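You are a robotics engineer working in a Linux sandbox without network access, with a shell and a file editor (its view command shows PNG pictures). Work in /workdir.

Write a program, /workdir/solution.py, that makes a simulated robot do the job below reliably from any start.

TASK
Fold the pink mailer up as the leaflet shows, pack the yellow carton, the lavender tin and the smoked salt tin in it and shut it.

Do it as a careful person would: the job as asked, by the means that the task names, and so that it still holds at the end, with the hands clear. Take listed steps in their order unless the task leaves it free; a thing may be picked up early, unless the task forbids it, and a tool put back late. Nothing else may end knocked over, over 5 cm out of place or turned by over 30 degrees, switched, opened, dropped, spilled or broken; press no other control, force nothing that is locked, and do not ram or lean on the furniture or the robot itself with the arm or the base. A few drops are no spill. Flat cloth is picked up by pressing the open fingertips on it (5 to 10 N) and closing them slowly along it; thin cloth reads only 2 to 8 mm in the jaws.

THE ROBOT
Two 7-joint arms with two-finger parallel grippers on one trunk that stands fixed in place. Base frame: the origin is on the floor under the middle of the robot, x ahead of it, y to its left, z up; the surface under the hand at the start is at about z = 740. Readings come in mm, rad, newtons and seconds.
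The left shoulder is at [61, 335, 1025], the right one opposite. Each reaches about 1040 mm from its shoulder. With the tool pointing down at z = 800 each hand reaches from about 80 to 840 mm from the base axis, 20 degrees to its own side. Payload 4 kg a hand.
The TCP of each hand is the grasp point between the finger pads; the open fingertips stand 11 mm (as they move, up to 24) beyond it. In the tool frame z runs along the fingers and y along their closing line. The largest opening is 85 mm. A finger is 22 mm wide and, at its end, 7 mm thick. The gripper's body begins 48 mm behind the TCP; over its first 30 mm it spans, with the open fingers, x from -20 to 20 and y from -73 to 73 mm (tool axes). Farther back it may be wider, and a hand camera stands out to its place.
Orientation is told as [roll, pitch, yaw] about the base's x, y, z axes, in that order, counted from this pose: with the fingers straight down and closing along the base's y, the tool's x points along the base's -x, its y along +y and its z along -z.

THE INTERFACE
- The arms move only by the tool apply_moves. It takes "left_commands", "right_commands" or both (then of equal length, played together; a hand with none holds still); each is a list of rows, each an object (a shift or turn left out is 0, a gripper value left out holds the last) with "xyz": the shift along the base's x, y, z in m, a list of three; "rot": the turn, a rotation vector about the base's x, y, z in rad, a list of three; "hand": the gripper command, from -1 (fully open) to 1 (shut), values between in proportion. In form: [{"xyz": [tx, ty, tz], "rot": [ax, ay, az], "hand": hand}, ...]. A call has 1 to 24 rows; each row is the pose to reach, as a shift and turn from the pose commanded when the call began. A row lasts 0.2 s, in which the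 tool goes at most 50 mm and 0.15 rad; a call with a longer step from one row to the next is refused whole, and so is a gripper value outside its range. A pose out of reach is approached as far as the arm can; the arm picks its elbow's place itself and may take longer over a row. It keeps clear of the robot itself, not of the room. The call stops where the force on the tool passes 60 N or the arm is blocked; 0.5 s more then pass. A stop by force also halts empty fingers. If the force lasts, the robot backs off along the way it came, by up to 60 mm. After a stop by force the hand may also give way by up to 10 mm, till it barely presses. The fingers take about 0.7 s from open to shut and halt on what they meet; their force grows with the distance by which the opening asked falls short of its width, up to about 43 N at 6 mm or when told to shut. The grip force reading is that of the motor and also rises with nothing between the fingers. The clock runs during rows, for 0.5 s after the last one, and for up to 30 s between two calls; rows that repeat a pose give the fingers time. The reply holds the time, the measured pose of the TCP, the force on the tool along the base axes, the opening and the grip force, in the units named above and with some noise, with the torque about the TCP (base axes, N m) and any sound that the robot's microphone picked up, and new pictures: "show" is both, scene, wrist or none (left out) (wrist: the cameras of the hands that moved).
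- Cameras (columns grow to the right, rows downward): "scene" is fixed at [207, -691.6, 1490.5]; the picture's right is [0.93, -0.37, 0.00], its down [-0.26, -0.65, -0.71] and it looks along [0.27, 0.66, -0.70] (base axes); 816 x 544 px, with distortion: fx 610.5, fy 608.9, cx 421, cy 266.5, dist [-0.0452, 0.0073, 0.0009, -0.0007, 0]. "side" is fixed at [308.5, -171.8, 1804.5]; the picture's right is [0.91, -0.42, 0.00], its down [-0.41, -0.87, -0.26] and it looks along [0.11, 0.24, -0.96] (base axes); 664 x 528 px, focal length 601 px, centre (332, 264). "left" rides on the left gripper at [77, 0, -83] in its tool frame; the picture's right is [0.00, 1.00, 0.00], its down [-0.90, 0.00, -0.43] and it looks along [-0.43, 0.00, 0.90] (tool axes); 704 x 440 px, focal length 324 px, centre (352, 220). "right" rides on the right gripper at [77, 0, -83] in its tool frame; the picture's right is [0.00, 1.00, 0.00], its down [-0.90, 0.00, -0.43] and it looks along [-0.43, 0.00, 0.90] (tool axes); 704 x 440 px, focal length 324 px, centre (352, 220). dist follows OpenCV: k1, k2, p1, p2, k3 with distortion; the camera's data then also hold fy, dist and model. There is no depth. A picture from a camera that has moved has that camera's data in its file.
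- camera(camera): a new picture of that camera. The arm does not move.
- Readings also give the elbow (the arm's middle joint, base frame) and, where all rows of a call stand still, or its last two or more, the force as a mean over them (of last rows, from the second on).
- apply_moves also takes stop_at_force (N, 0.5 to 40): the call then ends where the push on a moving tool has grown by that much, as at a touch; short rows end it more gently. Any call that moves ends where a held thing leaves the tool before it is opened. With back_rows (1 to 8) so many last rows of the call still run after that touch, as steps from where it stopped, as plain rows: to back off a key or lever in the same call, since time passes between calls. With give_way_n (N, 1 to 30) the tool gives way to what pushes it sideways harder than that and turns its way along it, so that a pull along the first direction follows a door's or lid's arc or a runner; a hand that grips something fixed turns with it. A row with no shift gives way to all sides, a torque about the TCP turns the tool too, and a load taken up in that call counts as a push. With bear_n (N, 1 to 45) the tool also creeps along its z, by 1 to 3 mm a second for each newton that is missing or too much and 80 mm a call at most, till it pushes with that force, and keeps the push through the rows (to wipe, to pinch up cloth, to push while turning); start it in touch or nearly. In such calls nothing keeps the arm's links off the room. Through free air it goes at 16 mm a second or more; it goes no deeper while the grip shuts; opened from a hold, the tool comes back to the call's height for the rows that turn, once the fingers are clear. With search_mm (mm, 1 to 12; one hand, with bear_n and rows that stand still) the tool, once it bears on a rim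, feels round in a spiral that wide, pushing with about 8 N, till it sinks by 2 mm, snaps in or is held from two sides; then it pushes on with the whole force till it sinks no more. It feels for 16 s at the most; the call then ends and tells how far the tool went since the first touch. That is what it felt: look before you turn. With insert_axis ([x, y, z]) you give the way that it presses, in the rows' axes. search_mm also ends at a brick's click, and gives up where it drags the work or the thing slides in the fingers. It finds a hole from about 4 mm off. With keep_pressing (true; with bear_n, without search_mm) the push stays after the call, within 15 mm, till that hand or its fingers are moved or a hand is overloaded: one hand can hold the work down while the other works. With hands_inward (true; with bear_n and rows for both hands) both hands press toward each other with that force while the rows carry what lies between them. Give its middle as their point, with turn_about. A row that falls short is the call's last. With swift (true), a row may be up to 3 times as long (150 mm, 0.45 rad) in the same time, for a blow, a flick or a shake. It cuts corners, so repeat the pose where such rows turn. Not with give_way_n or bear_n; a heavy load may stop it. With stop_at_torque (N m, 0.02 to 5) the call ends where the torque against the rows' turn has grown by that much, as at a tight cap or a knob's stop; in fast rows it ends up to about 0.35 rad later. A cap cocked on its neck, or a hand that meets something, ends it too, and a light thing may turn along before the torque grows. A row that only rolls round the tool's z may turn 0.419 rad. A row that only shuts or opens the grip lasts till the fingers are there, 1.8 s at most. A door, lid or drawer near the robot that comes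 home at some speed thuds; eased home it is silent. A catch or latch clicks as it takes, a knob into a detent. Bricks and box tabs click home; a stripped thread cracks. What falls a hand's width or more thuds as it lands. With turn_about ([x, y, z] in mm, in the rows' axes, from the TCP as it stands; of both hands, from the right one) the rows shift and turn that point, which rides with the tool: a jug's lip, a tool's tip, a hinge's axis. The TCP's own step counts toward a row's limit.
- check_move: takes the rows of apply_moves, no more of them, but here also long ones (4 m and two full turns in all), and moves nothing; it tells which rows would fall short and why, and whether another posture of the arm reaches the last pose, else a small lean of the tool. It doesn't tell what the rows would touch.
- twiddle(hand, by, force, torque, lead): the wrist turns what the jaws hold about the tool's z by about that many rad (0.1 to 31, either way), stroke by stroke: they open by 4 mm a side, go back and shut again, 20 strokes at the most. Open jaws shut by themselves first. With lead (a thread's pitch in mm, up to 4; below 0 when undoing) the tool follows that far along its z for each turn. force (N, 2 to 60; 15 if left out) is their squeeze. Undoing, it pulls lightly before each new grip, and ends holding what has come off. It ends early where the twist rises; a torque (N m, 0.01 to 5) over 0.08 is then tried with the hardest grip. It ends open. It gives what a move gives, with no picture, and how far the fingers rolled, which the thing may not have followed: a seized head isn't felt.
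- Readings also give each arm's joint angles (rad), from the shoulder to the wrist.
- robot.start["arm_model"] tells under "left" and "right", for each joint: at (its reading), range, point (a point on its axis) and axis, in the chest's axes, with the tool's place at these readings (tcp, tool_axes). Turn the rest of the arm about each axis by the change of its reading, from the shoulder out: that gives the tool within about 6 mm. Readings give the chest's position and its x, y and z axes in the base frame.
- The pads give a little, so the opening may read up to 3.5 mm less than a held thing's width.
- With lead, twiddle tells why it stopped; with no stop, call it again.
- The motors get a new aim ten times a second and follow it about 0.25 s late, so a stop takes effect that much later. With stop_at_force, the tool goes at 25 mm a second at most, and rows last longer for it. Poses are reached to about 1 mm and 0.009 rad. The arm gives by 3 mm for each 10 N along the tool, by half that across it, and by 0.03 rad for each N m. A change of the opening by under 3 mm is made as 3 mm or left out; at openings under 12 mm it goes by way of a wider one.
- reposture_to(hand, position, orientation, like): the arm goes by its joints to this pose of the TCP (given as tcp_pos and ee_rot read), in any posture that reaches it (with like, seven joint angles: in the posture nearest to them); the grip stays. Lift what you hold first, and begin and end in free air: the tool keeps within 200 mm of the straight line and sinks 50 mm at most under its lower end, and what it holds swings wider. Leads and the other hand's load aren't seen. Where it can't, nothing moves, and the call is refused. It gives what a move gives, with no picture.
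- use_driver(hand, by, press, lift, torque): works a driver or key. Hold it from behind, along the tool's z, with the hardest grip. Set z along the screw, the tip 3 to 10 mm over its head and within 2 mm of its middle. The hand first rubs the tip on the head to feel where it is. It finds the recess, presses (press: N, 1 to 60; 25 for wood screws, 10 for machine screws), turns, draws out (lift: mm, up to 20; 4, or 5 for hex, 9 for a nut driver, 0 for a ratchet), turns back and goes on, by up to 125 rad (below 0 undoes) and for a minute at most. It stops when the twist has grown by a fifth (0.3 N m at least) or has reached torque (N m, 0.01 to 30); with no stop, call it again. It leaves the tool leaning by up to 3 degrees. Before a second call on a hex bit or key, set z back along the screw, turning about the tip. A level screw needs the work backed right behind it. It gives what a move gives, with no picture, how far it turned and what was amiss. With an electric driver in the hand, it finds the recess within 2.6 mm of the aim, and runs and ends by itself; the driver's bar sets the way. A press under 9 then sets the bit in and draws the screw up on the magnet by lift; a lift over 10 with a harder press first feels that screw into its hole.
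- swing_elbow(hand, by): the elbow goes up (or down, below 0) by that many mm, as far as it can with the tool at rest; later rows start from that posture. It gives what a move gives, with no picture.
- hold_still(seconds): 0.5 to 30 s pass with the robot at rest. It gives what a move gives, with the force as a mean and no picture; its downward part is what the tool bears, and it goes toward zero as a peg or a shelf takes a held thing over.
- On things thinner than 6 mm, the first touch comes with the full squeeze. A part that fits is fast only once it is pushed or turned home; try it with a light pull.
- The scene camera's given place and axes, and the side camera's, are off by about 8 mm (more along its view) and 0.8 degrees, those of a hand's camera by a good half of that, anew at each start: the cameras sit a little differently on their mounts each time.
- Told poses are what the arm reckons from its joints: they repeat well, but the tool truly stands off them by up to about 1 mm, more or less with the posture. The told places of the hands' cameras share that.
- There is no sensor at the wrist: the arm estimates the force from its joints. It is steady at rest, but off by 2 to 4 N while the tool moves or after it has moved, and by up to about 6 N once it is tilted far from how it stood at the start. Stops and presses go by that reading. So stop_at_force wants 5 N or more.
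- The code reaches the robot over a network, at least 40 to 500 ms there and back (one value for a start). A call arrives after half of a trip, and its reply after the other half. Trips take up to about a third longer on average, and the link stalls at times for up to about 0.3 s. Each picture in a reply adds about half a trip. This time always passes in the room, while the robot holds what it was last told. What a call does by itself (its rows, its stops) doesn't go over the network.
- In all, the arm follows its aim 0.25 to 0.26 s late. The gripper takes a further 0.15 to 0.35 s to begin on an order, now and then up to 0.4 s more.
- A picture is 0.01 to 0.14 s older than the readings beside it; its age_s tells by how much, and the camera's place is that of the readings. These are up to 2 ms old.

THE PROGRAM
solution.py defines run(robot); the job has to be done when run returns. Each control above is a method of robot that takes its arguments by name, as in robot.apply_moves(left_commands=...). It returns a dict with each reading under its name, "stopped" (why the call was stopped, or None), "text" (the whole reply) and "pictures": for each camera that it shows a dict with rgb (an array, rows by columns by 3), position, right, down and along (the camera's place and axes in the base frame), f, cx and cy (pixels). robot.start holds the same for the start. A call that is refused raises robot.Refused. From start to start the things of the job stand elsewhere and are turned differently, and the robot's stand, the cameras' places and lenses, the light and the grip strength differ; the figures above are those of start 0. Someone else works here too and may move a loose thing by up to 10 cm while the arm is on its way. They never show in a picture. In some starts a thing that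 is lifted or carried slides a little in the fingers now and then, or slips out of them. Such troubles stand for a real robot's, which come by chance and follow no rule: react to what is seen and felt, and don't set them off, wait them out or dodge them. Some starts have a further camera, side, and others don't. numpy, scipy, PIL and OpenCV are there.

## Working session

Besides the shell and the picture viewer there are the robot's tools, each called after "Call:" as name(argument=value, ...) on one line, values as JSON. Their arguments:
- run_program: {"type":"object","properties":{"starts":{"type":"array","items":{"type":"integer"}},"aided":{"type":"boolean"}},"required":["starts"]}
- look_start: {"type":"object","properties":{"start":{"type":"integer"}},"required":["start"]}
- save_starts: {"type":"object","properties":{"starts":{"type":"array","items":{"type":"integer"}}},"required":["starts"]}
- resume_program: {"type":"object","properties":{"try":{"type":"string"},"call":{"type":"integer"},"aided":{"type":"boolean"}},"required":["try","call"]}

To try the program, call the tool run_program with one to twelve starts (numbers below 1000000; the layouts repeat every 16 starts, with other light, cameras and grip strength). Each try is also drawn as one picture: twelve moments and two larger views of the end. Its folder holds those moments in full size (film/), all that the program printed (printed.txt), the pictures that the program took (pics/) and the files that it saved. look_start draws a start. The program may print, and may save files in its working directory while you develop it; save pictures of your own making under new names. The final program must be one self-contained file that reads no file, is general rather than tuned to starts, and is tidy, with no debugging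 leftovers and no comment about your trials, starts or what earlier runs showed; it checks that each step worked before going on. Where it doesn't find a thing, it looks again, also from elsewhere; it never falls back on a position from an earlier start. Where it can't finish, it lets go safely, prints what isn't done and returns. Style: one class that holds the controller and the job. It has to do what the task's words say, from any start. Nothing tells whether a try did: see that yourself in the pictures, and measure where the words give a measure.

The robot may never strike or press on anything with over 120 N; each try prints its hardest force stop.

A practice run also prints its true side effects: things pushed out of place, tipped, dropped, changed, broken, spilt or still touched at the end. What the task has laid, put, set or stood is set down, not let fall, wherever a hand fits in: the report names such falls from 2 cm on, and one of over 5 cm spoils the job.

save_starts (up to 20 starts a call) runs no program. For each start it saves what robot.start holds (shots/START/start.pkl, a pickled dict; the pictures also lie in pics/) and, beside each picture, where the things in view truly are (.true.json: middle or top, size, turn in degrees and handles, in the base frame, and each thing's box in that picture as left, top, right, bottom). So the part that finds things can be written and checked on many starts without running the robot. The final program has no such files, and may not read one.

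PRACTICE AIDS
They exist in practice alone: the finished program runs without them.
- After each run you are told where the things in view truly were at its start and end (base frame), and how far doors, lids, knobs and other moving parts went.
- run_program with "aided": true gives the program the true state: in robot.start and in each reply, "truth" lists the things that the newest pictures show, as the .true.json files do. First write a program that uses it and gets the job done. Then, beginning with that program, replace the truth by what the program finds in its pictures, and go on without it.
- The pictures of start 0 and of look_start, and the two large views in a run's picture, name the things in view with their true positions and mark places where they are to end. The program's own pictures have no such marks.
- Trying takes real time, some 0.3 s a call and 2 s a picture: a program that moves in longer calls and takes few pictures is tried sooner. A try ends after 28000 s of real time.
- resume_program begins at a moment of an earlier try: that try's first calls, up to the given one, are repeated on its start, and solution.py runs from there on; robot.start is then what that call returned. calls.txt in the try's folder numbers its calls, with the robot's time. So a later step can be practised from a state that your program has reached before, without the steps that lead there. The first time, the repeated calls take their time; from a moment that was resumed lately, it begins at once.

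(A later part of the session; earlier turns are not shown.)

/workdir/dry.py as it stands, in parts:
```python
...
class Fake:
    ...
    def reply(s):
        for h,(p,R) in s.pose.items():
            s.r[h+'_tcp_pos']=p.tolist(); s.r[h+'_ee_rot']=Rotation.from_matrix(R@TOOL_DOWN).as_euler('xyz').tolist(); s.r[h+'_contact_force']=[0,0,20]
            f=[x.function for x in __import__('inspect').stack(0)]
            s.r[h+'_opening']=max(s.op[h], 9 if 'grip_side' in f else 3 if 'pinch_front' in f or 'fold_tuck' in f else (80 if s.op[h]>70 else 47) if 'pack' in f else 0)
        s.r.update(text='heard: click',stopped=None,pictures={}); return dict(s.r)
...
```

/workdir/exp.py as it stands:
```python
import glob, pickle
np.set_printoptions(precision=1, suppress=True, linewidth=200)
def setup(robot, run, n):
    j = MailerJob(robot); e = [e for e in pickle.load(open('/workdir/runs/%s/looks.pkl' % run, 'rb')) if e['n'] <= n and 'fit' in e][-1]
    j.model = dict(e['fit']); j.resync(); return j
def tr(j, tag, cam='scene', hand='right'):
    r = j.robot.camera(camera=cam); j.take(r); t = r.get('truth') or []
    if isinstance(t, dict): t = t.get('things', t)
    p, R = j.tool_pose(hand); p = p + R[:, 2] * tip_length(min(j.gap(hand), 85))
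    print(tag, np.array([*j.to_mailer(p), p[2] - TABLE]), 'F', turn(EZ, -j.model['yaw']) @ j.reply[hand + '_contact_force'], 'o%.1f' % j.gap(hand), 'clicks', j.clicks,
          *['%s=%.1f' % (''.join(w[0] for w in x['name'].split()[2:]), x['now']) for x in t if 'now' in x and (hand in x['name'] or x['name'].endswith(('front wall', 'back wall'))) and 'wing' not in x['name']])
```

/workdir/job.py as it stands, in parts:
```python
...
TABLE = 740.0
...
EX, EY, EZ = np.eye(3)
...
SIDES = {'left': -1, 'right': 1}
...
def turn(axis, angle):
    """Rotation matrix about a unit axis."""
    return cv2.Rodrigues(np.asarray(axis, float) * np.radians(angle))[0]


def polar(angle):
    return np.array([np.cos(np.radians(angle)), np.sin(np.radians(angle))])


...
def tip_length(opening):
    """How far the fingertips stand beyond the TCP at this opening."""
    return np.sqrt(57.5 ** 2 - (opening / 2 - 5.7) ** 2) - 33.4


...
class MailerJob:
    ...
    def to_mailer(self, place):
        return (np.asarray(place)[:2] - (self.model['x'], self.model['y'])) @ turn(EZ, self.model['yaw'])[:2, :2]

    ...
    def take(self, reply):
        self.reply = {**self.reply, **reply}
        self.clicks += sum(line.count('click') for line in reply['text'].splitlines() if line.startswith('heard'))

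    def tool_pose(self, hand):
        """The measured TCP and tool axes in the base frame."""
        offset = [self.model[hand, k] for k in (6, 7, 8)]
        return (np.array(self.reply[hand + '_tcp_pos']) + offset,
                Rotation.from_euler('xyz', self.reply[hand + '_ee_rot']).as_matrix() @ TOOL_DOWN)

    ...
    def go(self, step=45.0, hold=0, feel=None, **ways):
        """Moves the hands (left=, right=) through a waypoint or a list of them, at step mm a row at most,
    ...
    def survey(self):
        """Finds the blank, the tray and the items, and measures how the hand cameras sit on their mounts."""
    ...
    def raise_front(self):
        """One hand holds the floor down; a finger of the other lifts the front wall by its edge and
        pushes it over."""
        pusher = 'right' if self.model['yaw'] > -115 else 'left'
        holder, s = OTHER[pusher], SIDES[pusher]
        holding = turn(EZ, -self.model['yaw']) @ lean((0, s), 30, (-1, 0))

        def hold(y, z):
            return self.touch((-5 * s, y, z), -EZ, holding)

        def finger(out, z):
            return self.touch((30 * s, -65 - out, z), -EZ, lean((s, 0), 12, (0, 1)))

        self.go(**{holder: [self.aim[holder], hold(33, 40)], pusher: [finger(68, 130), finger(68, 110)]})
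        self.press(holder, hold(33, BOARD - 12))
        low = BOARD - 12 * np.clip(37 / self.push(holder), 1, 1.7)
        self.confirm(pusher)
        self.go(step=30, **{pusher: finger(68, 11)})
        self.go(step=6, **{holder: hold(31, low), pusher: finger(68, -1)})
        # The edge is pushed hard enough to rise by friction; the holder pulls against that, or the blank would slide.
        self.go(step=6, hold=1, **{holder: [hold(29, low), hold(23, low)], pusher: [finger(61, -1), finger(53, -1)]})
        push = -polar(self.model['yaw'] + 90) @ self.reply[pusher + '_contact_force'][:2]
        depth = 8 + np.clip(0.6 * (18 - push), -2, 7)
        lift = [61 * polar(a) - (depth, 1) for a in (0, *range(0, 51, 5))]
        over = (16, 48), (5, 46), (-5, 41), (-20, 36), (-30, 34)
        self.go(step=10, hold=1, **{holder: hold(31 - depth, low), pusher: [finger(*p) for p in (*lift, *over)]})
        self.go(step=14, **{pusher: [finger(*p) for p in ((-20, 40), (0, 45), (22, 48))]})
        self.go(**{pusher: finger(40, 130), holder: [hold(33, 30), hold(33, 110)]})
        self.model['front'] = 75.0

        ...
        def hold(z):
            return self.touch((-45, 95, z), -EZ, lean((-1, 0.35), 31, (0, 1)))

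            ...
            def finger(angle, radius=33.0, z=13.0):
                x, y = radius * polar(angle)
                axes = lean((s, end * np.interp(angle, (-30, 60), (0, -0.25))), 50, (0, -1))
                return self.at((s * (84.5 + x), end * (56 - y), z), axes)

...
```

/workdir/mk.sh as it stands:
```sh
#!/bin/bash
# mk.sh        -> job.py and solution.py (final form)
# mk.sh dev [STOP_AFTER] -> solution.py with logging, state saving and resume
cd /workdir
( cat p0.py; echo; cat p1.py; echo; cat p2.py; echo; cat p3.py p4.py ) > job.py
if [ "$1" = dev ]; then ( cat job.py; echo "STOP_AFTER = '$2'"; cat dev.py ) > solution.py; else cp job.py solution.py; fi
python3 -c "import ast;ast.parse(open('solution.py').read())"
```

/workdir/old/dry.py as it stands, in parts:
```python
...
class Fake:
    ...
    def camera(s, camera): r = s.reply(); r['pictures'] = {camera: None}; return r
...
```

Call:
run_program(starts=[123,130], aided=true)

```text
start 123: the program ran to its end; ended at 40 s after 34 calls; force stops 0; side effects: none; picture: runs/072_start123/film.png
truly, at the start (base frame, mm): pink mailer middle [399.0, 277.0, 741.0], turned -89.0 degrees; yellow carton middle [667.0, -112.0, 755.0], turned 92.0 degrees; pink mailer inside top [403.0, 277.0, 743.0], turned -89.0 degrees; lavender tin middle [507.0, -118.0, 756.0], turned 92.0 degrees; smoked salt tin middle [587.0, -115.0, 756.0], turned 92.0 degrees; orange prep tray middle [589.0, -115.0, 745.0], turned 92.0 degrees; pink mailer back wall middle [484.0, 277.0, 741.0], turned to -0.0 degrees (shut 90.0, open 0.0); napkin middle [626.0, -384.0, 757.0], its own corners [[604.0, -385.0, 740.0], [559.0, -457.0, 741.0], [653.0, -386.0, 741.0], [661.0, -260.0, 743.0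]], 23% lying open; pink mailer lid middle [566.0, 278.0, 741.0], turned to -0.0 degrees (shut 90.0, open 0.0); pink mailer left back ear middle [481.0, 386.0, 741.0], turned to 0.0 degrees (shut 90.0, open 0.0); pink mailer right back ear middle [483.0, 169.0, 741.0], turned to 0.0 degrees (shut 90.0, open 0.0); pink mailer left outer wall middle [398.0, 396.0, 741.0], turned to -0.0 degrees (shut 90.0, open 0.0); pink mailer right outer wall middle [400.0, 158.0, 741.0], turned to -0.0 degrees (shut 90.0, open 0.0); pink mailer left lid wing middle [566.0, 377.0, 741.0], turned to 0.0 degrees (shut 90.0, open 0.0); pink mailer right lid wing middle [568.0, 179.0, 741.0], turned to 0.0 degrees (shut 90.0, open 0.0); pink mailer front wall middle [315.0, 276.0, 741.0], turned to 0.0 degrees (shut 90.0, open 0.0)
truly, at the end (base frame, mm): pink mailer middle [394.0, 276.0, 742.0], turned -90.0 degrees; yellow carton middle [667.0, -112.0, 755.0], turned 92.0 degrees; pink mailer inside top [398.0, 276.0, 743.0], turned -90.0 degrees; lavender tin middle [507.0, -118.0, 756.0], turned 92.0 degrees; smoked salt tin middle [587.0, -115.0, 756.0], turned 92.0 degrees; pink mailer front wall middle [328.0, 276.0, 769.0], turned to 65.3 degrees (shut 90.0, open 0.0); pink mailer back wall middle [479.0, 277.0, 742.0], turned to 0.0 degrees (shut 90.0, open 0.0); pink mailer right front ear middle [329.0, 167.0, 768.0], turned to 0.0 degrees (shut 90.0, open 0.0); pink mailer left back ear middle [477.0, 385.0, 742.0], turned to 0.0 degrees (shut 90.0, open 0.0); pink mailer left outer wall middle [394.0, 395.0, 742.0], turned to 0.2 degrees (shut 90.0, open 0.0); pink mailer left front ear middle [327.0, 384.0, 768.0], turned to 0.0 degrees (shut 90.0, open 0.0); pink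 mailer right back ear middle [478.0, 168.0, 742.0], turned to 0.1 degrees (shut 90.0, open 0.0); pink mailer lid middle [562.0, 277.0, 742.0], turned to -0.1 degrees (shut 90.0, open 0.0); pink mailer right outer wall middle [395.0, 157.0, 742.0], turned to 0.1 degrees (shut 90.0, open 0.0); pink mailer left wall top middle [393.0, 429.0, 742.0], turned to -0.0 degrees (shut 90.0, open 0.0); pink mailer left lid wing middle [561.0, 376.0, 742.0], turned to 0.0 degrees (shut 90.0, open 0.0)
truly, parts that move: pink mailer back wall turns from 90 (shut) to 0 (open) degrees: -0 at the start, -0 to 0.1 on the way, 0 at the end; pink mailer lid turns from 90 (shut) to 0 (open) degrees: -0 at the start, -0.1 to -0 on the way, -0.1 at the end; pink mailer left back ear turns from 90 (shut) to 0 (open) degrees: 0 at the start, 0 to 0 on the way, 0 at the end; pink mailer right back ear turns from 90 (shut) to 0 (open) degrees: 0 at the start, 0 to 0.1 on the way, 0.1 at the end; pink mailer left outer wall turns from 90 (shut) to 0 (open) degrees: -0 at the start, -0 to 0.2 on the way, 0.2 at the end; pink mailer right outer wall turns from 90 (shut) to 0 (open) degrees: -0 at the start, -0 to 0.1 on the way, 0.1 at the end; pink mailer left lid wing turns from 90 (shut) to 0 (open) degrees: 0 at the start, 0 to 0 on the way, 0 at the end; pink mailer right lid wing turns from 90 (shut) to 0 (open) degrees: 0 at the start, 0 to 0 on the way, 0 at the end
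-89.70707134446941
start l [-2.2 34.   3.5] [-1.6 11.3 34. ] r [  26.1 -124.2    0.9] [ 1.6 -7.1  4.9] w -0.0 m [ 274.2 -398.7] None
 l [-1.8 30.5  3.6] [-1.2 16.3 33.1] r [  26.1 -120.    23.2] [  1.4 -10.9   1.8] w 21.4 m [ 274.2 -398.7] None
 l [-1.8 30.4  3.6] [-1.3 16.3 33.1] r [ 26.2 -98.5  50.8] [  4.9 -10.6  12.7] w 54.7 m [ 274.2 -398.7] None
 l [-1.8 30.4  3.6] [-1.4 16.1 33.1] r [ 25.9 -86.9  57.3] [ 6.3 -8.2 15.3] w 67.3 m [ 274.2 -398.7] None
 l [-1.8 30.3  3.6] [-1.4 16.1 33.2] r [ 25.6 -71.3  61.6] [ 8.6 -6.5 24.5] w 83.0 m [ 274.2 -398.7] None
 l [-1.8 30.2  3.6] [-1.8 15.7 33.3] r [ 25.1 -52.   60.9] [ 8.8  3.  28.2] w 101.4 m [ 274.2 -398.7] None
 l [-2.1 29.1  3.5] [-1.8 12.3 32.7] r [ 26.8 -49.   35.4] [ 0.5 -3.8  0.1] w 116.5 m [ 274.2 -398.7] None
 l [-2.1 29.   3.5] [-1.8 12.2 32.8] r [ 25.7 -38.4  34. ] [-0.2 -3.   2.2] w 130.4 m [ 274.2 -398.7] None

start 130: the program ran to its end; ended at 57 s after 30 calls; force stops 1, the hardest at 60 N; side effects: gift box is still touched; gift box front is still touched; picture: runs/072_start130/film.png
truly, at the start (base frame, mm): pink mailer middle [371.0, 316.0, 741.0], turned -135.0 degrees; yellow carton middle [416.0, -217.0, 755.0], turned 20.0 degrees; pink mailer inside top [373.0, 313.0, 743.0], turned -135.0 degrees; lavender tin middle [362.0, -67.0, 756.0], turned 20.0 degrees; smoked salt tin middle [389.0, -142.0, 756.0], turned 20.0 degrees; orange prep tray middle [389.0, -144.0, 745.0], turned 20.0 degrees; pink mailer left wall top middle [479.0, 424.0, 741.0], turned to 0.0 degrees (shut 90.0, open 0.0); pink mailer left outer wall middle [455.0, 400.0, 741.0], turned to -0.0 degrees (shut 90.0, open 0.0); pink mailer left inner wall middle [502.0, 448.0, 741.0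], turned to 0.0 degrees (shut 90.0, open 0.0); pink mailer left back ear middle [506.0, 334.0, 741.0], turned to 0.0 degrees (shut 90.0, open 0.0); mailer leaflet middle [717.0, 320.0, 873.0], turned -80.0 degrees; pink mailer left front ear middle [389.0, 452.0, 741.0], turned to -0.0 degrees (shut 90.0, open 0.0); pink mailer left lid wing middle [559.0, 268.0, 741.0], turned to 0.0 degrees (shut 90.0, open 0.0); pink mailer back wall middle [430.0, 256.0, 741.0], turned to -0.0 degrees (shut 90.0, open 0.0); pink mailer front wall middle [311.0, 376.0, 741.0], turned to 0.0 degrees (shut 90.0, open 0.0); pink mailer lid middle [489.0, 198.0, 741.0], turned to -0.0 degrees (shut 90.0, open 0.0)
truly, at the end (base frame, mm): pink mailer middle [391.0, 306.0, 741.0], turned -140.0 degrees; yellow carton middle [416.0, -217.0, 755.0], turned 20.0 degrees; pink mailer inside top [393.0, 303.0, 743.0], turned -140.0 degrees; lavender tin middle [362.0, -67.0, 756.0], turned 20.0 degrees; smoked salt tin middle [389.0, -142.0, 756.0], turned 20.0 degrees; pink mailer front wall middle [357.0, 345.0, 772.0], turned to 94.7 degrees (shut 90.0, open 0.0); pink mailer back wall middle [445.0, 241.0, 742.0], turned to 0.0 degrees (shut 90.0, open 0.0); pink mailer left front ear middle [440.0, 415.0, 771.0], turned to -0.4 degrees (shut 90.0, open 0.0); pink mailer right outer wall middle [300.0, 229.0, 742.0], turned to 0.1 degrees (shut 90.0, open 0.0); pink mailer right front ear middle [274.0, 275.0, 771.0], turned to 0.0 degrees (shut 90.0, open 0.0); pink mailer right back ear middle [361.0, 172.0, 742.0], turned to 0.2 degrees (shut 90.0, open 0.0); pink mailer left outer wall middle [482.0, 382.0, 742.0], turned to 0.0 degrees (shut 90.0, open 0.0); pink mailer left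 back ear middle [527.0, 312.0, 742.0], turned to 0.1 degrees (shut 90.0, open 0.0); pink mailer right wall top middle [274.0, 207.0, 742.0], turned to -0.1 degrees (shut 90.0, open 0.0); pink mailer lid middle [499.0, 178.0, 742.0], turned to -0.0 degrees (shut 90.0, open 0.0); pink mailer left wall top middle [508.0, 404.0, 742.0], turned to -0.0 degrees (shut 90.0, open 0.0)
truly, parts that move: pink mailer left wall top turns from 90 (shut) to 0 (open) degrees: 0 at the start, 0 to 0 on the way, -0 at the end; pink mailer left outer wall turns from 90 (shut) to 0 (open) degrees: -0 at the start, -0 to 0.1 on the way, 0 at the end; pink mailer left inner wall turns from 90 (shut) to 0 (open) degrees: 0 at the start, 0 to 0 on the way, 0 at the end; pink mailer left back ear turns from 90 (shut) to 0 (open) degrees: 0 at the start, 0 to 0.1 on the way, 0.1 at the end; pink mailer left front ear turns from 90 (shut) to 0 (open) degrees: -0 at the start, -0.4 to -0 on the way, -0.4 at the end; pink mailer left lid wing turns from 90 (shut) to 0 (open) degrees: 0 at the start, 0 to 0 on the way, 0 at the end; pink mailer back wall turns from 90 (shut) to 0 (open) degrees: -0 at the start, -0 to -0 on the way, 0 at the end; pink mailer front wall turns from 90 (shut) to 0 (open) degrees: 0 at the start, 0 to 102.9 on the way, 94.7 at the end
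-134.99590881108864
start l [ -26.6 -127.3    1.2] [ -2.8 -18.    1.7] r [-1.9 28.8  3.5] [10.9 13.  25.8] w -0.0 m [488.1 -37.2] None
 l [ -26.8 -121.2   27.8] [ -3.5 -17.5   3.3] r [-2.1 28.7  3.5] [10.6 12.9 25.8] w 25.9 m [488.1 -37.2] None
 l [ -26.7 -102.4   50.6] [  1.1 -11.9   9.9] r [-2.1 28.6  3.5] [10.2 12.5 25.5] w 54.0 m [488.1 -37.2] None
 l [-26.9 -86.9  58.6] [  1.8 -12.9  23.4] r [-2.2 28.5  3.5] [ 9.5 12.2 24.9] w 70.5 m [488.1 -37.2] None
 l [-27.  -71.2  61.4] [ 4.9 -7.8 37.7] r [-2.3 28.5  3.5] [ 8.8 11.9 24.6] w 85.7 m [488.1 -37.2] None
 l [-27.2 -53.5  60.2] [ 5.2  5.1 47.1] r [-2.4 28.5  3.5] [ 8.3 11.4 24.1] w 102.9 m [488.1 -37.2] None
stopped in row 2 (left hand): the force on the tool passed its limit at 60 N (the readings are from after the stop); the commanded pose is now the measured one
stop l [-29.3 -38.7  53. ] [-1.1 -3.3  1.6] r [-3.7 22.6  5.5] [1.3 0.5 0.1] w 94.7 m [488.1 -37.2] None
```

```bash
cd /workdir; python3 - <<'EOF'
s=open('p3.py').read()
old=s[s.index("        lift = [61 * polar(a) - (depth, 1)"):s.index("        self.model['front'] = 75.0")]
new='''        arc = [(61 - depth, 55) * polar(a) - EZ[1:] for a in (0, *range(0, 50, 5), *range(50, 136, 10), 135)]
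        self.go(step=10, hold=1, **{holder: hold(31 - depth, low), pusher: [finger(*p) for p in arc]})
        self.go(step=14, **{pusher: finger(-25, 75)})
        self.go(**{pusher: finger(20, 130), holder: [hold(33, 30), hold(33, 110)]})
'''
s=s.replace(old,new).replace("(61 - depth, 55) * polar(a) - EZ[1:]","(61 - depth, 55) * polar(a) - (0, 1)")
open('p3.py','w').write(s)
EOF
cp old/e_front.py e.py; ./mk.sh; cat job.py exp.py e.py > solution.py
```

```text
(no output)
```

Call:
run_program(starts=[123,130,122,119,137,134], aided=true)

```text
start 123: the program ran to its end; ended at 39 s after 23 calls; force stops 0; side effects: none; picture: runs/073_start123/film.png
truly, at the start (base frame, mm): pink mailer middle [399.0, 277.0, 741.0], turned -89.0 degrees; yellow carton middle [667.0, -112.0, 755.0], turned 92.0 degrees; pink mailer inside top [403.0, 277.0, 743.0], turned -89.0 degrees; lavender tin middle [507.0, -118.0, 756.0], turned 92.0 degrees; smoked salt tin middle [587.0, -115.0, 756.0], turned 92.0 degrees; orange prep tray middle [589.0, -115.0, 745.0], turned 92.0 degrees; pink mailer back wall middle [484.0, 277.0, 741.0], turned to -0.0 degrees (shut 90.0, open 0.0); napkin middle [626.0, -384.0, 757.0], its own corners [[604.0, -385.0, 740.0], [559.0, -457.0, 741.0], [653.0, -386.0, 741.0], [661.0, -260.0, 743.0]], 23% lying open; pink mailer lid middle [566.0, 278.0, 741.0], turned to -0.0 degrees (shut 90.0, open 0.0); pink mailer left back ear middle [481.0, 386.0, 741.0], turned to 0.0 degrees (shut 90.0, open 0.0); pink mailer right back ear middle [483.0, 169.0, 741.0], turned to 0.0 degrees (shut 90.0, open 0.0); pink mailer left outer wall middle [398.0, 396.0, 741.0], turned to -0.0 degrees (shut 90.0, open 0.0); pink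 mailer right outer wall middle [400.0, 158.0, 741.0], turned to -0.0 degrees (shut 90.0, open 0.0); pink mailer left lid wing middle [566.0, 377.0, 741.0], turned to 0.0 degrees (shut 90.0, open 0.0); pink mailer right lid wing middle [568.0, 179.0, 741.0], turned to 0.0 degrees (shut 90.0, open 0.0); pink mailer front wall middle [315.0, 276.0, 741.0], turned to 0.0 degrees (shut 90.0, open 0.0)
truly, at the end (base frame, mm): pink mailer middle [394.0, 276.0, 742.0], turned -89.0 degrees; yellow carton middle [667.0, -112.0, 755.0], turned 92.0 degrees; pink mailer inside top [398.0, 276.0, 743.0], turned -89.0 degrees; lavender tin middle [507.0, -118.0, 756.0], turned 92.0 degrees; smoked salt tin middle [587.0, -115.0, 756.0], turned 92.0 degrees; pink mailer right front ear middle [329.0, 167.0, 768.0], turned to 0.0 degrees (shut 90.0, open 0.0); pink mailer left front ear middle [327.0, 385.0, 768.0], turned to 0.0 degrees (shut 90.0, open 0.0); pink mailer left wall top middle [392.0, 429.0, 742.0], turned to -0.1 degrees (shut 90.0, open 0.0); pink mailer right wall top middle [395.0, 124.0, 742.0], turned to -0.0 degrees (shut 90.0, open 0.0); pink mailer left inner wall middle [392.0, 463.0, 742.0], turned to -0.1 degrees (shut 90.0, open 0.0); pink mailer right inner wall middle [395.0, 90.0, 742.0], turned to -0.0 degrees (shut 90.0, open 0.0); pink mailer left outer wall middle [393.0, 395.0, 742.0], turned to 0.5 degrees (shut 90.0, open 0.0); pink mailer right outer wall middle [395.0, 157.0, 742.0], turned to 0.0 degrees (shut 90.0, open 0.0); pink mailer left back ear middle [476.0, 386.0, 742.0], turned to 0.0 degrees (shut 90.0, open 0.0); pink mailer right back ear middle [478.0, 168.0, 742.0], turned to 0.1 degrees (shut 90.0, open 0.0); pink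 mailer front wall middle [328.0, 276.0, 769.0], turned to 66.5 degrees (shut 90.0, open 0.0)
truly, parts that move: pink mailer back wall turns from 90 (shut) to 0 (open) degrees: -0 at the start, -0 to 0.1 on the way, 0 at the end; pink mailer lid turns from 90 (shut) to 0 (open) degrees: -0 at the start, -0.1 to -0 on the way, -0.1 at the end; pink mailer left back ear turns from 90 (shut) to 0 (open) degrees: 0 at the start, 0 to 0 on the way, 0 at the end; pink mailer right back ear turns from 90 (shut) to 0 (open) degrees: 0 at the start, 0 to 0.1 on the way, 0.1 at the end; pink mailer left outer wall turns from 90 (shut) to 0 (open) degrees: -0 at the start, -0 to 0.8 on the way, 0.5 at the end; pink mailer right outer wall turns from 90 (shut) to 0 (open) degrees: -0 at the start, -0 to -0 on the way, 0 at the end; pink mailer left lid wing turns from 90 (shut) to 0 (open) degrees: 0 at the start, 0 to 0 on the way, -0 at the end; pink mailer right lid wing turns from 90 (shut) to 0 (open) degrees: 0 at the start, 0 to 0 on the way, 0 at the end
P8 H37 pull11 | w66(66.5) sup0.87 d4.9

start 130: the program ran to its end; ended at 58 s after 23 calls; force stops 0; side effects: none; picture: runs/073_start130/film.png
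truly, at the start (base frame, mm): pink mailer middle [371.0, 316.0, 741.0], turned -135.0 degrees; yellow carton middle [416.0, -217.0, 755.0], turned 20.0 degrees; pink mailer inside top [373.0, 313.0, 743.0], turned -135.0 degrees; lavender tin middle [362.0, -67.0, 756.0], turned 20.0 degrees; smoked salt tin middle [389.0, -142.0, 756.0], turned 20.0 degrees; orange prep tray middle [389.0, -144.0, 745.0], turned 20.0 degrees; pink mailer left wall top middle [479.0, 424.0, 741.0], turned to 0.0 degrees (shut 90.0, open 0.0); pink mailer left outer wall middle [455.0, 400.0, 741.0], turned to -0.0 degrees (shut 90.0, open 0.0); pink mailer left inner wall middle [502.0, 448.0, 741.0], turned to 0.0 degrees (shut 90.0, open 0.0); pink mailer left back ear middle [506.0, 334.0, 741.0], turned to 0.0 degrees (shut 90.0, open 0.0); mailer leaflet middle [717.0, 320.0, 873.0], turned -80.0 degrees; pink mailer left front ear middle [389.0, 452.0, 741.0], turned to -0.0 degrees (shut 90.0, open 0.0); pink mailer left lid wing middle [559.0, 268.0, 741.0], turned to 0.0 degrees (shut 90.0, open 0.0); pink mailer back wall middle [430.0, 256.0, 741.0], turned to -0.0 degrees (shut 90.0, open 0.0); pink mailer front wall middle [311.0, 376.0, 741.0], turned to 0.0 degrees (shut 90.0, open 0.0); pink mailer lid middle [489.0, 198.0, 741.0], turned to -0.0 degrees (shut 90.0, open 0.0)
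truly, at the end (base frame, mm): pink mailer middle [370.0, 321.0, 742.0], turned -135.0 degrees; yellow carton middle [416.0, -217.0, 755.0], turned 20.0 degrees; pink mailer inside top [372.0, 319.0, 743.0], turned -135.0 degrees; lavender tin middle [362.0, -67.0, 756.0], turned 20.0 degrees; smoked salt tin middle [389.0, -142.0, 756.0], turned 20.0 degrees; pink mailer left front ear middle [401.0, 444.0, 769.0], turned to -0.9 degrees (shut 90.0, open 0.0); pink mailer right back ear middle [352.0, 186.0, 742.0], turned to 0.0 degrees (shut 90.0, open 0.0); pink mailer right lid wing middle [418.0, 133.0, 742.0], turned to -0.0 degrees (shut 90.0, open 0.0); pink mailer front wall middle [324.0, 367.0, 770.0], turned to 70.1 degrees (shut 90.0, open 0.0); pink mailer right outer wall middle [285.0, 237.0, 742.0], turned to 0.0 degrees (shut 90.0, open 0.0); pink mailer right wall top middle [262.0, 213.0, 742.0], turned to -0.0 degrees (shut 90.0, open 0.0); pink mailer left outer wall middle [454.0, 406.0, 742.0], turned to 0.0 degrees (shut 90.0, open 0.0); pink mailer right inner wall middle [238.0, 190.0, 742.0], turned to -0.0 degrees (shut 90.0, open 0.0); pink mailer back wall middle [429.0, 262.0, 742.0], turned to 0.0 degrees (shut 90.0, open 0.0); pink mailer left wall top middle [478.0, 430.0, 742.0], turned to -0.0 degrees (shut 90.0, open 0.0); pink mailer lid middle [488.0, 203.0, 742.0], turned to -0.0 degrees (shut 90.0, open 0.0)
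truly, parts that move: pink mailer left wall top turns from 90 (shut) to 0 (open) degrees: 0 at the start, 0 to 0 on the way, -0 at the end; pink mailer left outer wall turns from 90 (shut) to 0 (open) degrees: -0 at the start, -0 to -0 on the way, 0 at the end; pink mailer left inner wall turns from 90 (shut) to 0 (open) degrees: 0 at the start, 0 to 0 on the way, 0 at the end; pink mailer left back ear turns from 90 (shut) to 0 (open) degrees: 0 at the start, 0 to 0 on the way, 0 at the end; pink mailer left front ear turns from 90 (shut) to 0 (open) degrees: -0 at the start, -4.2 to -0 on the way, -0.9 at the end; pink mailer left lid wing turns from 90 (shut) to 0 (open) degrees: 0 at the start, 0 to 0 on the way, 0 at the end; pink mailer back wall turns from 90 (shut) to 0 (open) degrees: -0 at the start, -0 to -0 on the way, 0 at the end; pink mailer front wall turns from 90 (shut) to 0 (open) degrees: 0 at the start, 0 to 137.1 on the way, 70.1 at the end
P21 H30 pull13 | w70(70.1) sup0.87 d4.4

start 122: the program ran to its end; ended at 44 s after 24 calls; force stops 0; side effects: none; picture: runs/073_start122/film.png
truly, at the start (base frame, mm): pink mailer middle [455.0, 150.0, 741.0], turned -110.0 degrees; yellow carton middle [416.0, -212.0, 755.0], turned -107.0 degrees; pink mailer inside top [459.0, 149.0, 743.0], turned -110.0 degrees; lavender tin middle [569.0, -259.0, 756.0], turned -107.0 degrees; smoked salt tin middle [493.0, -235.0, 756.0], turned -107.0 degrees; pink mailer back wall middle [534.0, 121.0, 741.0], turned to -0.0 degrees (shut 90.0, open 0.0); pink mailer left back ear middle [570.0, 223.0, 741.0], turned to 0.0 degrees (shut 90.0, open 0.0); orange prep tray middle [491.0, -235.0, 745.0], turned -107.0 degrees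; pink mailer left outer wall middle [496.0, 262.0, 741.0], turned to -0.0 degrees (shut 90.0, open 0.0); pink mailer left wall top middle [508.0, 294.0, 741.0], turned to 0.0 degrees (shut 90.0, open 0.0); pink mailer lid middle [612.0, 92.0, 741.0], turned to -0.0 degrees (shut 90.0, open 0.0); pink mailer left lid wing middle [647.0, 185.0, 741.0], turned to 0.0 degrees (shut 90.0, open 0.0); pink mailer front wall middle [376.0, 179.0, 741.0], turned to 0.0 degrees (shut 90.0, open 0.0); pink mailer left front ear middle [415.0, 281.0, 741.0], turned to -0.0 degrees (shut 90.0, open 0.0); pink mailer left inner wall middle [519.0, 325.0, 741.0], turned to 0.0 degrees (shut 90.0, open 0.0); pink mailer right back ear middle [495.0, 19.0, 741.0], turned to 0.0 degrees (shut 90.0, open 0.0)
truly, at the end (base frame, mm): pink mailer middle [449.0, 152.0, 742.0], turned -110.0 degrees; yellow carton middle [416.0, -212.0, 755.0], turned -107.0 degrees; pink mailer inside top [453.0, 151.0, 743.0], turned -110.0 degrees; lavender tin middle [569.0, -259.0, 756.0], turned -107.0 degrees; smoked salt tin middle [493.0, -235.0, 756.0], turned -107.0 degrees; pink mailer left front ear middle [425.0, 277.0, 768.0], turned to 0.0 degrees (shut 90.0, open 0.0); pink mailer right wall top middle [397.0, 9.0, 742.0], turned to -0.0 degrees (shut 90.0, open 0.0); pink mailer right back ear middle [490.0, 22.0, 742.0], turned to 0.0 degrees (shut 90.0, open 0.0); pink mailer right inner wall middle [385.0, -23.0, 742.0], turned to -0.0 degrees (shut 90.0, open 0.0); pink mailer right outer wall middle [408.0, 41.0, 742.0], turned to 0.1 degrees (shut 90.0, open 0.0); pink mailer left wall top middle [501.0, 296.0, 742.0], turned to -0.0 degrees (shut 90.0, open 0.0); pink mailer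 left outer wall middle [490.0, 264.0, 742.0], turned to 0.1 degrees (shut 90.0, open 0.0); pink mailer left inner wall middle [513.0, 327.0, 742.0], turned to -0.0 degrees (shut 90.0, open 0.0); pink mailer right front ear middle [351.0, 73.0, 768.0], turned to 0.0 degrees (shut 90.0, open 0.0); pink mailer front wall middle [387.0, 175.0, 769.0], turned to 67.5 degrees (shut 90.0, open 0.0); pink mailer right lid wing middle [573.0, 1.0, 742.0], turned to -0.0 degrees (shut 90.0, open 0.0)
truly, parts that move: pink mailer back wall turns from 90 (shut) to 0 (open) degrees: -0 at the start, -0 to -0 on the way, 0 at the end; pink mailer left back ear turns from 90 (shut) to 0 (open) degrees: 0 at the start, 0 to 0 on the way, 0 at the end; pink mailer left outer wall turns from 90 (shut) to 0 (open) degrees: -0 at the start, -0 to 0.1 on the way, 0.1 at the end; pink mailer left wall top turns from 90 (shut) to 0 (open) degrees: 0 at the start, 0 to 0 on the way, -0 at the end; pink mailer lid turns from 90 (shut) to 0 (open) degrees: -0 at the start, -0 to -0 on the way, -0 at the end; pink mailer left lid wing turns from 90 (shut) to 0 (open) degrees: 0 at the start, 0 to 0 on the way, -0 at the end; pink mailer front wall turns from 90 (shut) to 0 (open) degrees: 0 at the start, 0 to 132.8 on the way, 67.5 at the end; pink mailer left front ear turns from 90 (shut) to 0 (open) degrees: -0 at the start, -0 to -0 on the way, 0 at the end
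P11 H31 pull7 | w67(67.5) sup0.90 d6.7

start 119: the program ran to its end; ended at 39 s after 23 calls; force stops 0; side effects: none; picture: runs/073_start119/film.png
truly, at the start (base frame, mm): pink mailer middle [497.0, 164.0, 741.0], turned -91.0 degrees; yellow carton middle [622.0, -260.0, 755.0], turned -68.0 degrees; pink mailer inside top [501.0, 163.0, 743.0], turned -91.0 degrees; lavender tin middle [771.0, -200.0, 756.0], turned -68.0 degrees; smoked salt tin middle [697.0, -230.0, 756.0], turned -68.0 degrees; pink mailer left outer wall middle [500.0, 282.0, 741.0], turned to -0.0 degrees (shut 90.0, open 0.0); pink mailer left wall top middle [500.0, 316.0, 741.0], turned to 0.0 degrees (shut 90.0, open 0.0); pink mailer left front ear middle [416.0, 274.0, 741.0], turned to -0.0 degrees (shut 90.0, open 0.0); pink mailer left back ear middle [583.0, 270.0, 741.0], turned to 0.0 degrees (shut 90.0, open 0.0); pink mailer front wall middle [413.0, 165.0, 741.0], turned to 0.0 degrees (shut 90.0, open 0.0); pink mailer back wall middle [582.0, 162.0, 741.0], turned to -0.0 degrees (shut 90.0, open 0.0); pink mailer left inner wall middle [501.0, 350.0, 741.0], turned to 0.0 degrees (shut 90.0, open 0.0); pink mailer left lid wing middle [667.0, 259.0, 741.0], turned to 0.0 degrees (shut 90.0, open 0.0); pink mailer right outer wall middle [495.0, 45.0, 741.0], turned to -0.0 degrees (shut 90.0, open 0.0); pink mailer lid middle [665.0, 160.0, 741.0], turned to -0.0 degrees (shut 90.0, open 0.0); pink mailer right front ear middle [412.0, 57.0, 741.0], turned to -0.0 degrees (shut 90.0, open 0.0)
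truly, at the end (base frame, mm): pink mailer middle [492.0, 164.0, 742.0], turned -91.0 degrees; yellow carton middle [622.0, -260.0, 755.0], turned -68.0 degrees; pink mailer inside top [496.0, 164.0, 743.0], turned -91.0 degrees; lavender tin middle [771.0, -200.0, 756.0], turned -68.0 degrees; smoked salt tin middle [697.0, -230.0, 756.0], turned -68.0 degrees; pink mailer left front ear middle [430.0, 274.0, 768.0], turned to -0.3 degrees (shut 90.0, open 0.0); pink mailer right front ear middle [424.0, 57.0, 768.0], turned to -0.3 degrees (shut 90.0, open 0.0); pink mailer right wall top middle [488.0, 11.0, 742.0], turned to -0.0 degrees (shut 90.0, open 0.0); pink mailer right inner wall middle [488.0, -22.0, 742.0], turned to -0.0 degrees (shut 90.0, open 0.0); pink mailer left wall top middle [496.0, 317.0, 742.0], turned to -0.0 degrees (shut 90.0, open 0.0); pink mailer left inner wall middle [496.0, 350.0, 742.0], turned to -0.0 degrees (shut 90.0, open 0.0); pink mailer right outer wall middle [489.0, 45.0, 742.0], turned to 0.0 degrees (shut 90.0, open 0.0); pink mailer left outer wall middle [495.0, 283.0, 742.0], turned to 0.1 degrees (shut 90.0, open 0.0); pink mailer right back ear middle [573.0, 53.0, 742.0], turned to 0.0 degrees (shut 90.0, open 0.0); pink mailer left back ear middle [578.0, 271.0, 742.0], turned to 0.0 degrees (shut 90.0, open 0.0); pink mailer front wall middle [427.0, 166.0, 770.0], turned to 68.1 degrees (shut 90.0, open 0.0)
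truly, parts that move: pink mailer left outer wall turns from 90 (shut) to 0 (open) degrees: -0 at the start, -0 to 0.1 on the way, 0.1 at the end; pink mailer left wall top turns from 90 (shut) to 0 (open) degrees: 0 at the start, 0 to 0 on the way, -0 at the end; pink mailer left front ear turns from 90 (shut) to 0 (open) degrees: -0 at the start, -0.3 to -0 on the way, -0.3 at the end; pink mailer left back ear turns from 90 (shut) to 0 (open) degrees: 0 at the start, 0 to 0 on the way, 0 at the end; pink mailer front wall turns from 90 (shut) to 0 (open) degrees: 0 at the start, 0 to 134.4 on the way, 68.1 at the end; pink mailer back wall turns from 90 (shut) to 0 (open) degrees: -0 at the start, -0 to -0 on the way, 0 at the end; pink mailer left inner wall turns from 90 (shut) to 0 (open) degrees: 0 at the start, 0 to 0 on the way, -0 at the end; pink mailer left lid wing turns from 90 (shut) to 0 (open) degrees: 0 at the start, 0 to 0 on the way, -0 at the end
P11 H31 pull6 | w68(68.1) sup0.89 d5.9

start 137: the program ran to its end; ended at 50 s after 24 calls; force stops 1, the hardest at 60 N; side effects: none; picture: runs/073_start137/film.png
truly, at the start (base frame, mm): pink mailer middle [312.0, 215.0, 741.0], turned -99.0 degrees; yellow carton middle [390.0, -310.0, 755.0], turned 2.0 degrees; pink mailer inside top [316.0, 214.0, 743.0], turned -99.0 degrees; lavender tin middle [384.0, -150.0, 756.0], turned 2.0 degrees; smoked salt tin middle [387.0, -230.0, 756.0], turned 2.0 degrees; orange prep tray middle [387.0, -232.0, 745.0], turned 2.0 degrees; pink mailer back wall middle [396.0, 202.0, 741.0], turned to -0.0 degrees (shut 90.0, open 0.0); pink mailer lid middle [477.0, 190.0, 741.0], turned to -0.0 degrees (shut 90.0, open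 0.0); pink mailer right lid wing middle [463.0, 91.0, 741.0], turned to 0.0 degrees (shut 90.0, open 0.0); pink mailer right back ear middle [377.0, 95.0, 741.0], turned to 0.0 degrees (shut 90.0, open 0.0); napkin middle [576.0, -434.0, 757.0], its own corners [[554.0, -435.0, 740.0], [509.0, -507.0, 741.0], [603.0, -436.0, 741.0], [611.0, -310.0, 743.0]], 23% lying open; pink mailer tuck flap middle [556.0, 178.0, 741.0], turned to -0.0 degrees (shut 90.0, open 0.0); pink mailer left lid wing middle [493.0, 288.0, 741.0], turned to 0.0 degrees (shut 90.0, open 0.0); pink mailer left back ear middle [410.0, 310.0, 741.0], turned to 0.0 degrees (shut 90.0, open 0.0); pink mailer right outer wall middle [294.0, 97.0, 741.0], turned to -0.0 degrees (shut 90.0, open 0.0); pink mailer right wall top middle [289.0, 64.0, 741.0], turned to 0.0 degrees (shut 90.0, open 0.0)
truly, at the end (base frame, mm): pink mailer middle [358.0, 212.0, 742.0], turned -94.0 degrees; yellow carton middle [390.0, -310.0, 755.0], turned 2.0 degrees; pink mailer inside top [362.0, 212.0, 743.0], turned -94.0 degrees; lavender tin middle [384.0, -150.0, 756.0], turned 2.0 degrees; smoked salt tin middle [387.0, -230.0, 756.0], turned 2.0 degrees; pink mailer left front ear middle [295.0, 325.0, 766.0], turned to 0.0 degrees (shut 90.0, open 0.0); pink mailer right front ear middle [281.0, 109.0, 766.0], turned to 0.0 degrees (shut 90.0, open 0.0); pink mailer right wall top middle [348.0, 60.0, 742.0], turned to 0.0 degrees (shut 90.0, open 0.0); pink mailer right inner wall middle [346.0, 27.0, 742.0], turned to 0.0 degrees (shut 90.0, open 0.0); pink mailer right outer wall middle [350.0, 94.0, 742.0], turned to 0.0 degrees (shut 90.0, open 0.0); pink mailer left wall top middle [368.0, 365.0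, 742.0], turned to 0.0 degrees (shut 90.0, open 0.0); pink mailer left inner wall middle [371.0, 398.0, 742.0], turned to 0.0 degrees (shut 90.0, open 0.0); pink mailer left outer wall middle [366.0, 331.0, 742.0], turned to -0.0 degrees (shut 90.0, open 0.0); pink mailer front wall middle [288.0, 217.0, 767.0], turned to 56.3 degrees (shut 90.0, open 0.0); pink mailer right back ear middle [434.0, 98.0, 742.0], turned to 0.1 degrees (shut 90.0, open 0.0); pink mailer left back ear middle [448.0, 315.0, 742.0], turned to 0.4 degrees (shut 90.0, open 0.0)
truly, parts that move: pink mailer back wall turns from 90 (shut) to 0 (open) degrees: -0 at the start, -0 to -0 on the way, -0 at the end; pink mailer lid turns from 90 (shut) to 0 (open) degrees: -0 at the start, -0 to -0 on the way, -0 at the end; pink mailer right lid wing turns from 90 (shut) to 0 (open) degrees: 0 at the start, 0 to 0 on the way, 0 at the end; pink mailer right back ear turns from 90 (shut) to 0 (open) degrees: 0 at the start, 0 to 0.1 on the way, 0.1 at the end; pink mailer tuck flap turns from 90 (shut) to 0 (open) degrees: -0 at the start, -0 to -0 on the way, -0 at the end; pink mailer left lid wing turns from 90 (shut) to 0 (open) degrees: 0 at the start, 0 to 0 on the way, -0 at the end; pink mailer left back ear turns from 90 (shut) to 0 (open) degrees: 0 at the start, 0 to 0.4 on the way, 0.4 at the end; pink mailer right outer wall turns from 90 (shut) to 0 (open) degrees: -0 at the start, -0 to 0.1 on the way, 0 at the end
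raising the front wall: stopped in row 20 (left hand): the force on the tool passed its limit at 60 N (the readings are from after the stop); the commanded pose is now the measured one
P10 H36 pull13 | w56(56.3) sup0.86 d47.0

start 134: the program ran to its end; ended at 56 s after 23 calls; force stops 0; side effects: none; picture: runs/073_start134/film.png
truly, at the start (base frame, mm): pink mailer middle [464.0, 230.0, 741.0], turned -73.0 degrees; yellow carton middle [673.0, 49.0, 755.0], turned -174.0 degrees; pink mailer inside top [468.0, 231.0, 743.0], turned -73.0 degrees; lavender tin middle [690.0, -110.0, 756.0], turned -174.0 degrees; smoked salt tin middle [682.0, -30.0, 756.0], turned -174.0 degrees; orange prep tray middle [681.0, -28.0, 745.0], turned -174.0 degrees; pink mailer right inner wall middle [518.0, 51.0, 741.0], turned to 0.0 degrees (shut 90.0, open 0.0); pink mailer left outer wall middle [429.0, 344.0, 741.0], turned to -0.0 degrees (shut 90.0, open 0.0); pink mailer left wall top middle [420.0, 376.0, 741.0], turned to 0.0 degrees (shut 90.0, open 0.0); pink mailer left inner wall middle [410.0, 408.0, 741.0], turned to 0.0 degrees (shut 90.0, open 0.0); pink mailer left front ear middle [353.0, 310.0, 741.0], turned to -0.0 degrees (shut 90.0, open 0.0); pink mailer left back ear middle [512.0, 358.0, 741.0], turned to 0.0 degrees (shut 90.0, open 0.0); pink mailer right wall top middle [508.0, 83.0, 741.0], turned to 0.0 degrees (shut 90.0, open 0.0); napkin middle [726.0, -334.0, 757.0], its own corners [[704.0, -335.0, 740.0], [659.0, -407.0, 741.0], [753.0, -336.0, 741.0], [761.0, -210.0, 743.0]], 23% lying open; pink mailer front wall middle [383.0, 205.0, 741.0], turned to 0.0 degrees (shut 90.0, open 0.0); pink mailer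 back wall middle [545.0, 254.0, 741.0], turned to -0.0 degrees (shut 90.0, open 0.0)
truly, at the end (base frame, mm): pink mailer middle [457.0, 227.0, 742.0], turned -73.0 degrees; yellow carton middle [673.0, 49.0, 755.0], turned -174.0 degrees; pink mailer inside top [461.0, 228.0, 743.0], turned -73.0 degrees; lavender tin middle [690.0, -110.0, 756.0], turned -174.0 degrees; smoked salt tin middle [682.0, -30.0, 756.0], turned -174.0 degrees; pink mailer right front ear middle [426.0, 105.0, 769.0], turned to 0.0 degrees (shut 90.0, open 0.0); pink mailer left wall top middle [412.0, 374.0, 742.0], turned to -0.0 degrees (shut 90.0, open 0.0); pink mailer left inner wall middle [403.0, 405.0, 742.0], turned to -0.0 degrees (shut 90.0, open 0.0); pink mailer right wall top middle [501.0, 81.0, 742.0], turned to 0.0 degrees (shut 90.0, open 0.0); pink mailer left outer wall middle [422.0, 341.0, 742.0], turned to 0.1 degrees (shut 90.0, open 0.0); pink mailer right outer wall middle [491.0, 113.0, 742.0], turned to 0.1 degrees (shut 90.0, open 0.0); pink mailer right inner wall middle [511.0, 49.0, 742.0], turned to 0.0 degrees (shut 90.0, open 0.0); pink mailer left back ear middle [505.0, 355.0, 742.0], turned to 0.4 degrees (shut 90.0, open 0.0); pink mailer left front ear middle [363.0, 313.0, 769.0], turned to 0.0 degrees (shut 90.0, open 0.0); pink mailer front wall middle [394.0, 208.0, 770.0], turned to 68.3 degrees (shut 90.0, open 0.0); pink mailer left lid wing middle [589.0, 371.0, 742.0], turned to 0.1 degrees (shut 90.0, open 0.0)
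truly, parts that move: pink mailer right inner wall turns from 90 (shut) to 0 (open) degrees: 0 at the start, 0 to 0 on the way, 0 at the end; pink mailer left outer wall turns from 90 (shut) to 0 (open) degrees: -0 at the start, -0 to 0.2 on the way, 0.1 at the end; pink mailer left wall top turns from 90 (shut) to 0 (open) degrees: 0 at the start, 0 to 0 on the way, -0 at the end; pink mailer left inner wall turns from 90 (shut) to 0 (open) degrees: 0 at the start, 0 to 0 on the way, -0 at the end; pink mailer left front ear turns from 90 (shut) to 0 (open) degrees: -0 at the start, -0 to -0 on the way, 0 at the end; pink mailer left back ear turns from 90 (shut) to 0 (open) degrees: 0 at the start, 0 to 0.4 on the way, 0.4 at the end; pink mailer right wall top turns from 90 (shut) to 0 (open) degrees: 0 at the start, 0 to 0 on the way, 0 at the end; pink mailer front wall turns from 90 (shut) to 0 (open) degrees: 0 at the start, 0 to 132.8 on the way, 68.3 at the end
P9 H36 pull9 | w68(68.3) sup0.89 d6.4
```

```bash
cd /workdir; cat > e.py <<'EOF'
class X(MailerJob):
    def state(s, tag):
        r = s.robot.camera(camera='scene'); s.take(r)
        t = r['truth']; t = t.get('things', t) if isinstance(t, dict) else t; t = {x['name']: x for x in t}
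        out = [tag]
        for h in SIDES:
            p, R = s.tool_pose(h); p = p + R[:, 2] * tip_length(0)
            out += [h[0], np.array([*s.to_mailer(p), p[2] - TABLE]), turn(EZ, -s.model['yaw']) @ s.reply[h + '_contact_force'], np.array(s.reply[h + '_elbow']).round()]
        m = t.get('pink mailer', {})
        print(*out, 'w', t.get('pink mailer front wall', {}).get('now'), 'm', s.to_mailer(m.get('centre', (0, 0))), m.get('tilt'))
    def go(s, step=45.0, hold=0, feel=None, **ways):
        if step == 10 and hold == 1:
            holder, pusher = ways
            s.state('start')
            w = ways[pusher]
            for part in (w[:15], w[15:16], w[16:17], w[17:18], w[18:19], w[19:20], w[20:]):
                super().go(step, 0, feel, **{holder: ways[holder], pusher: part}); s.state('')
        else:
            super().go(step, hold, feel, **ways)
def run(robot):
    j = X(robot); j.survey(); print(j.model['yaw'])
    try: j.raise_front()
    except RuntimeError as e: print(e); j.state('stop')
EOF
cat job.py exp.py e.py > solution.py
```

```text
(no output)
```

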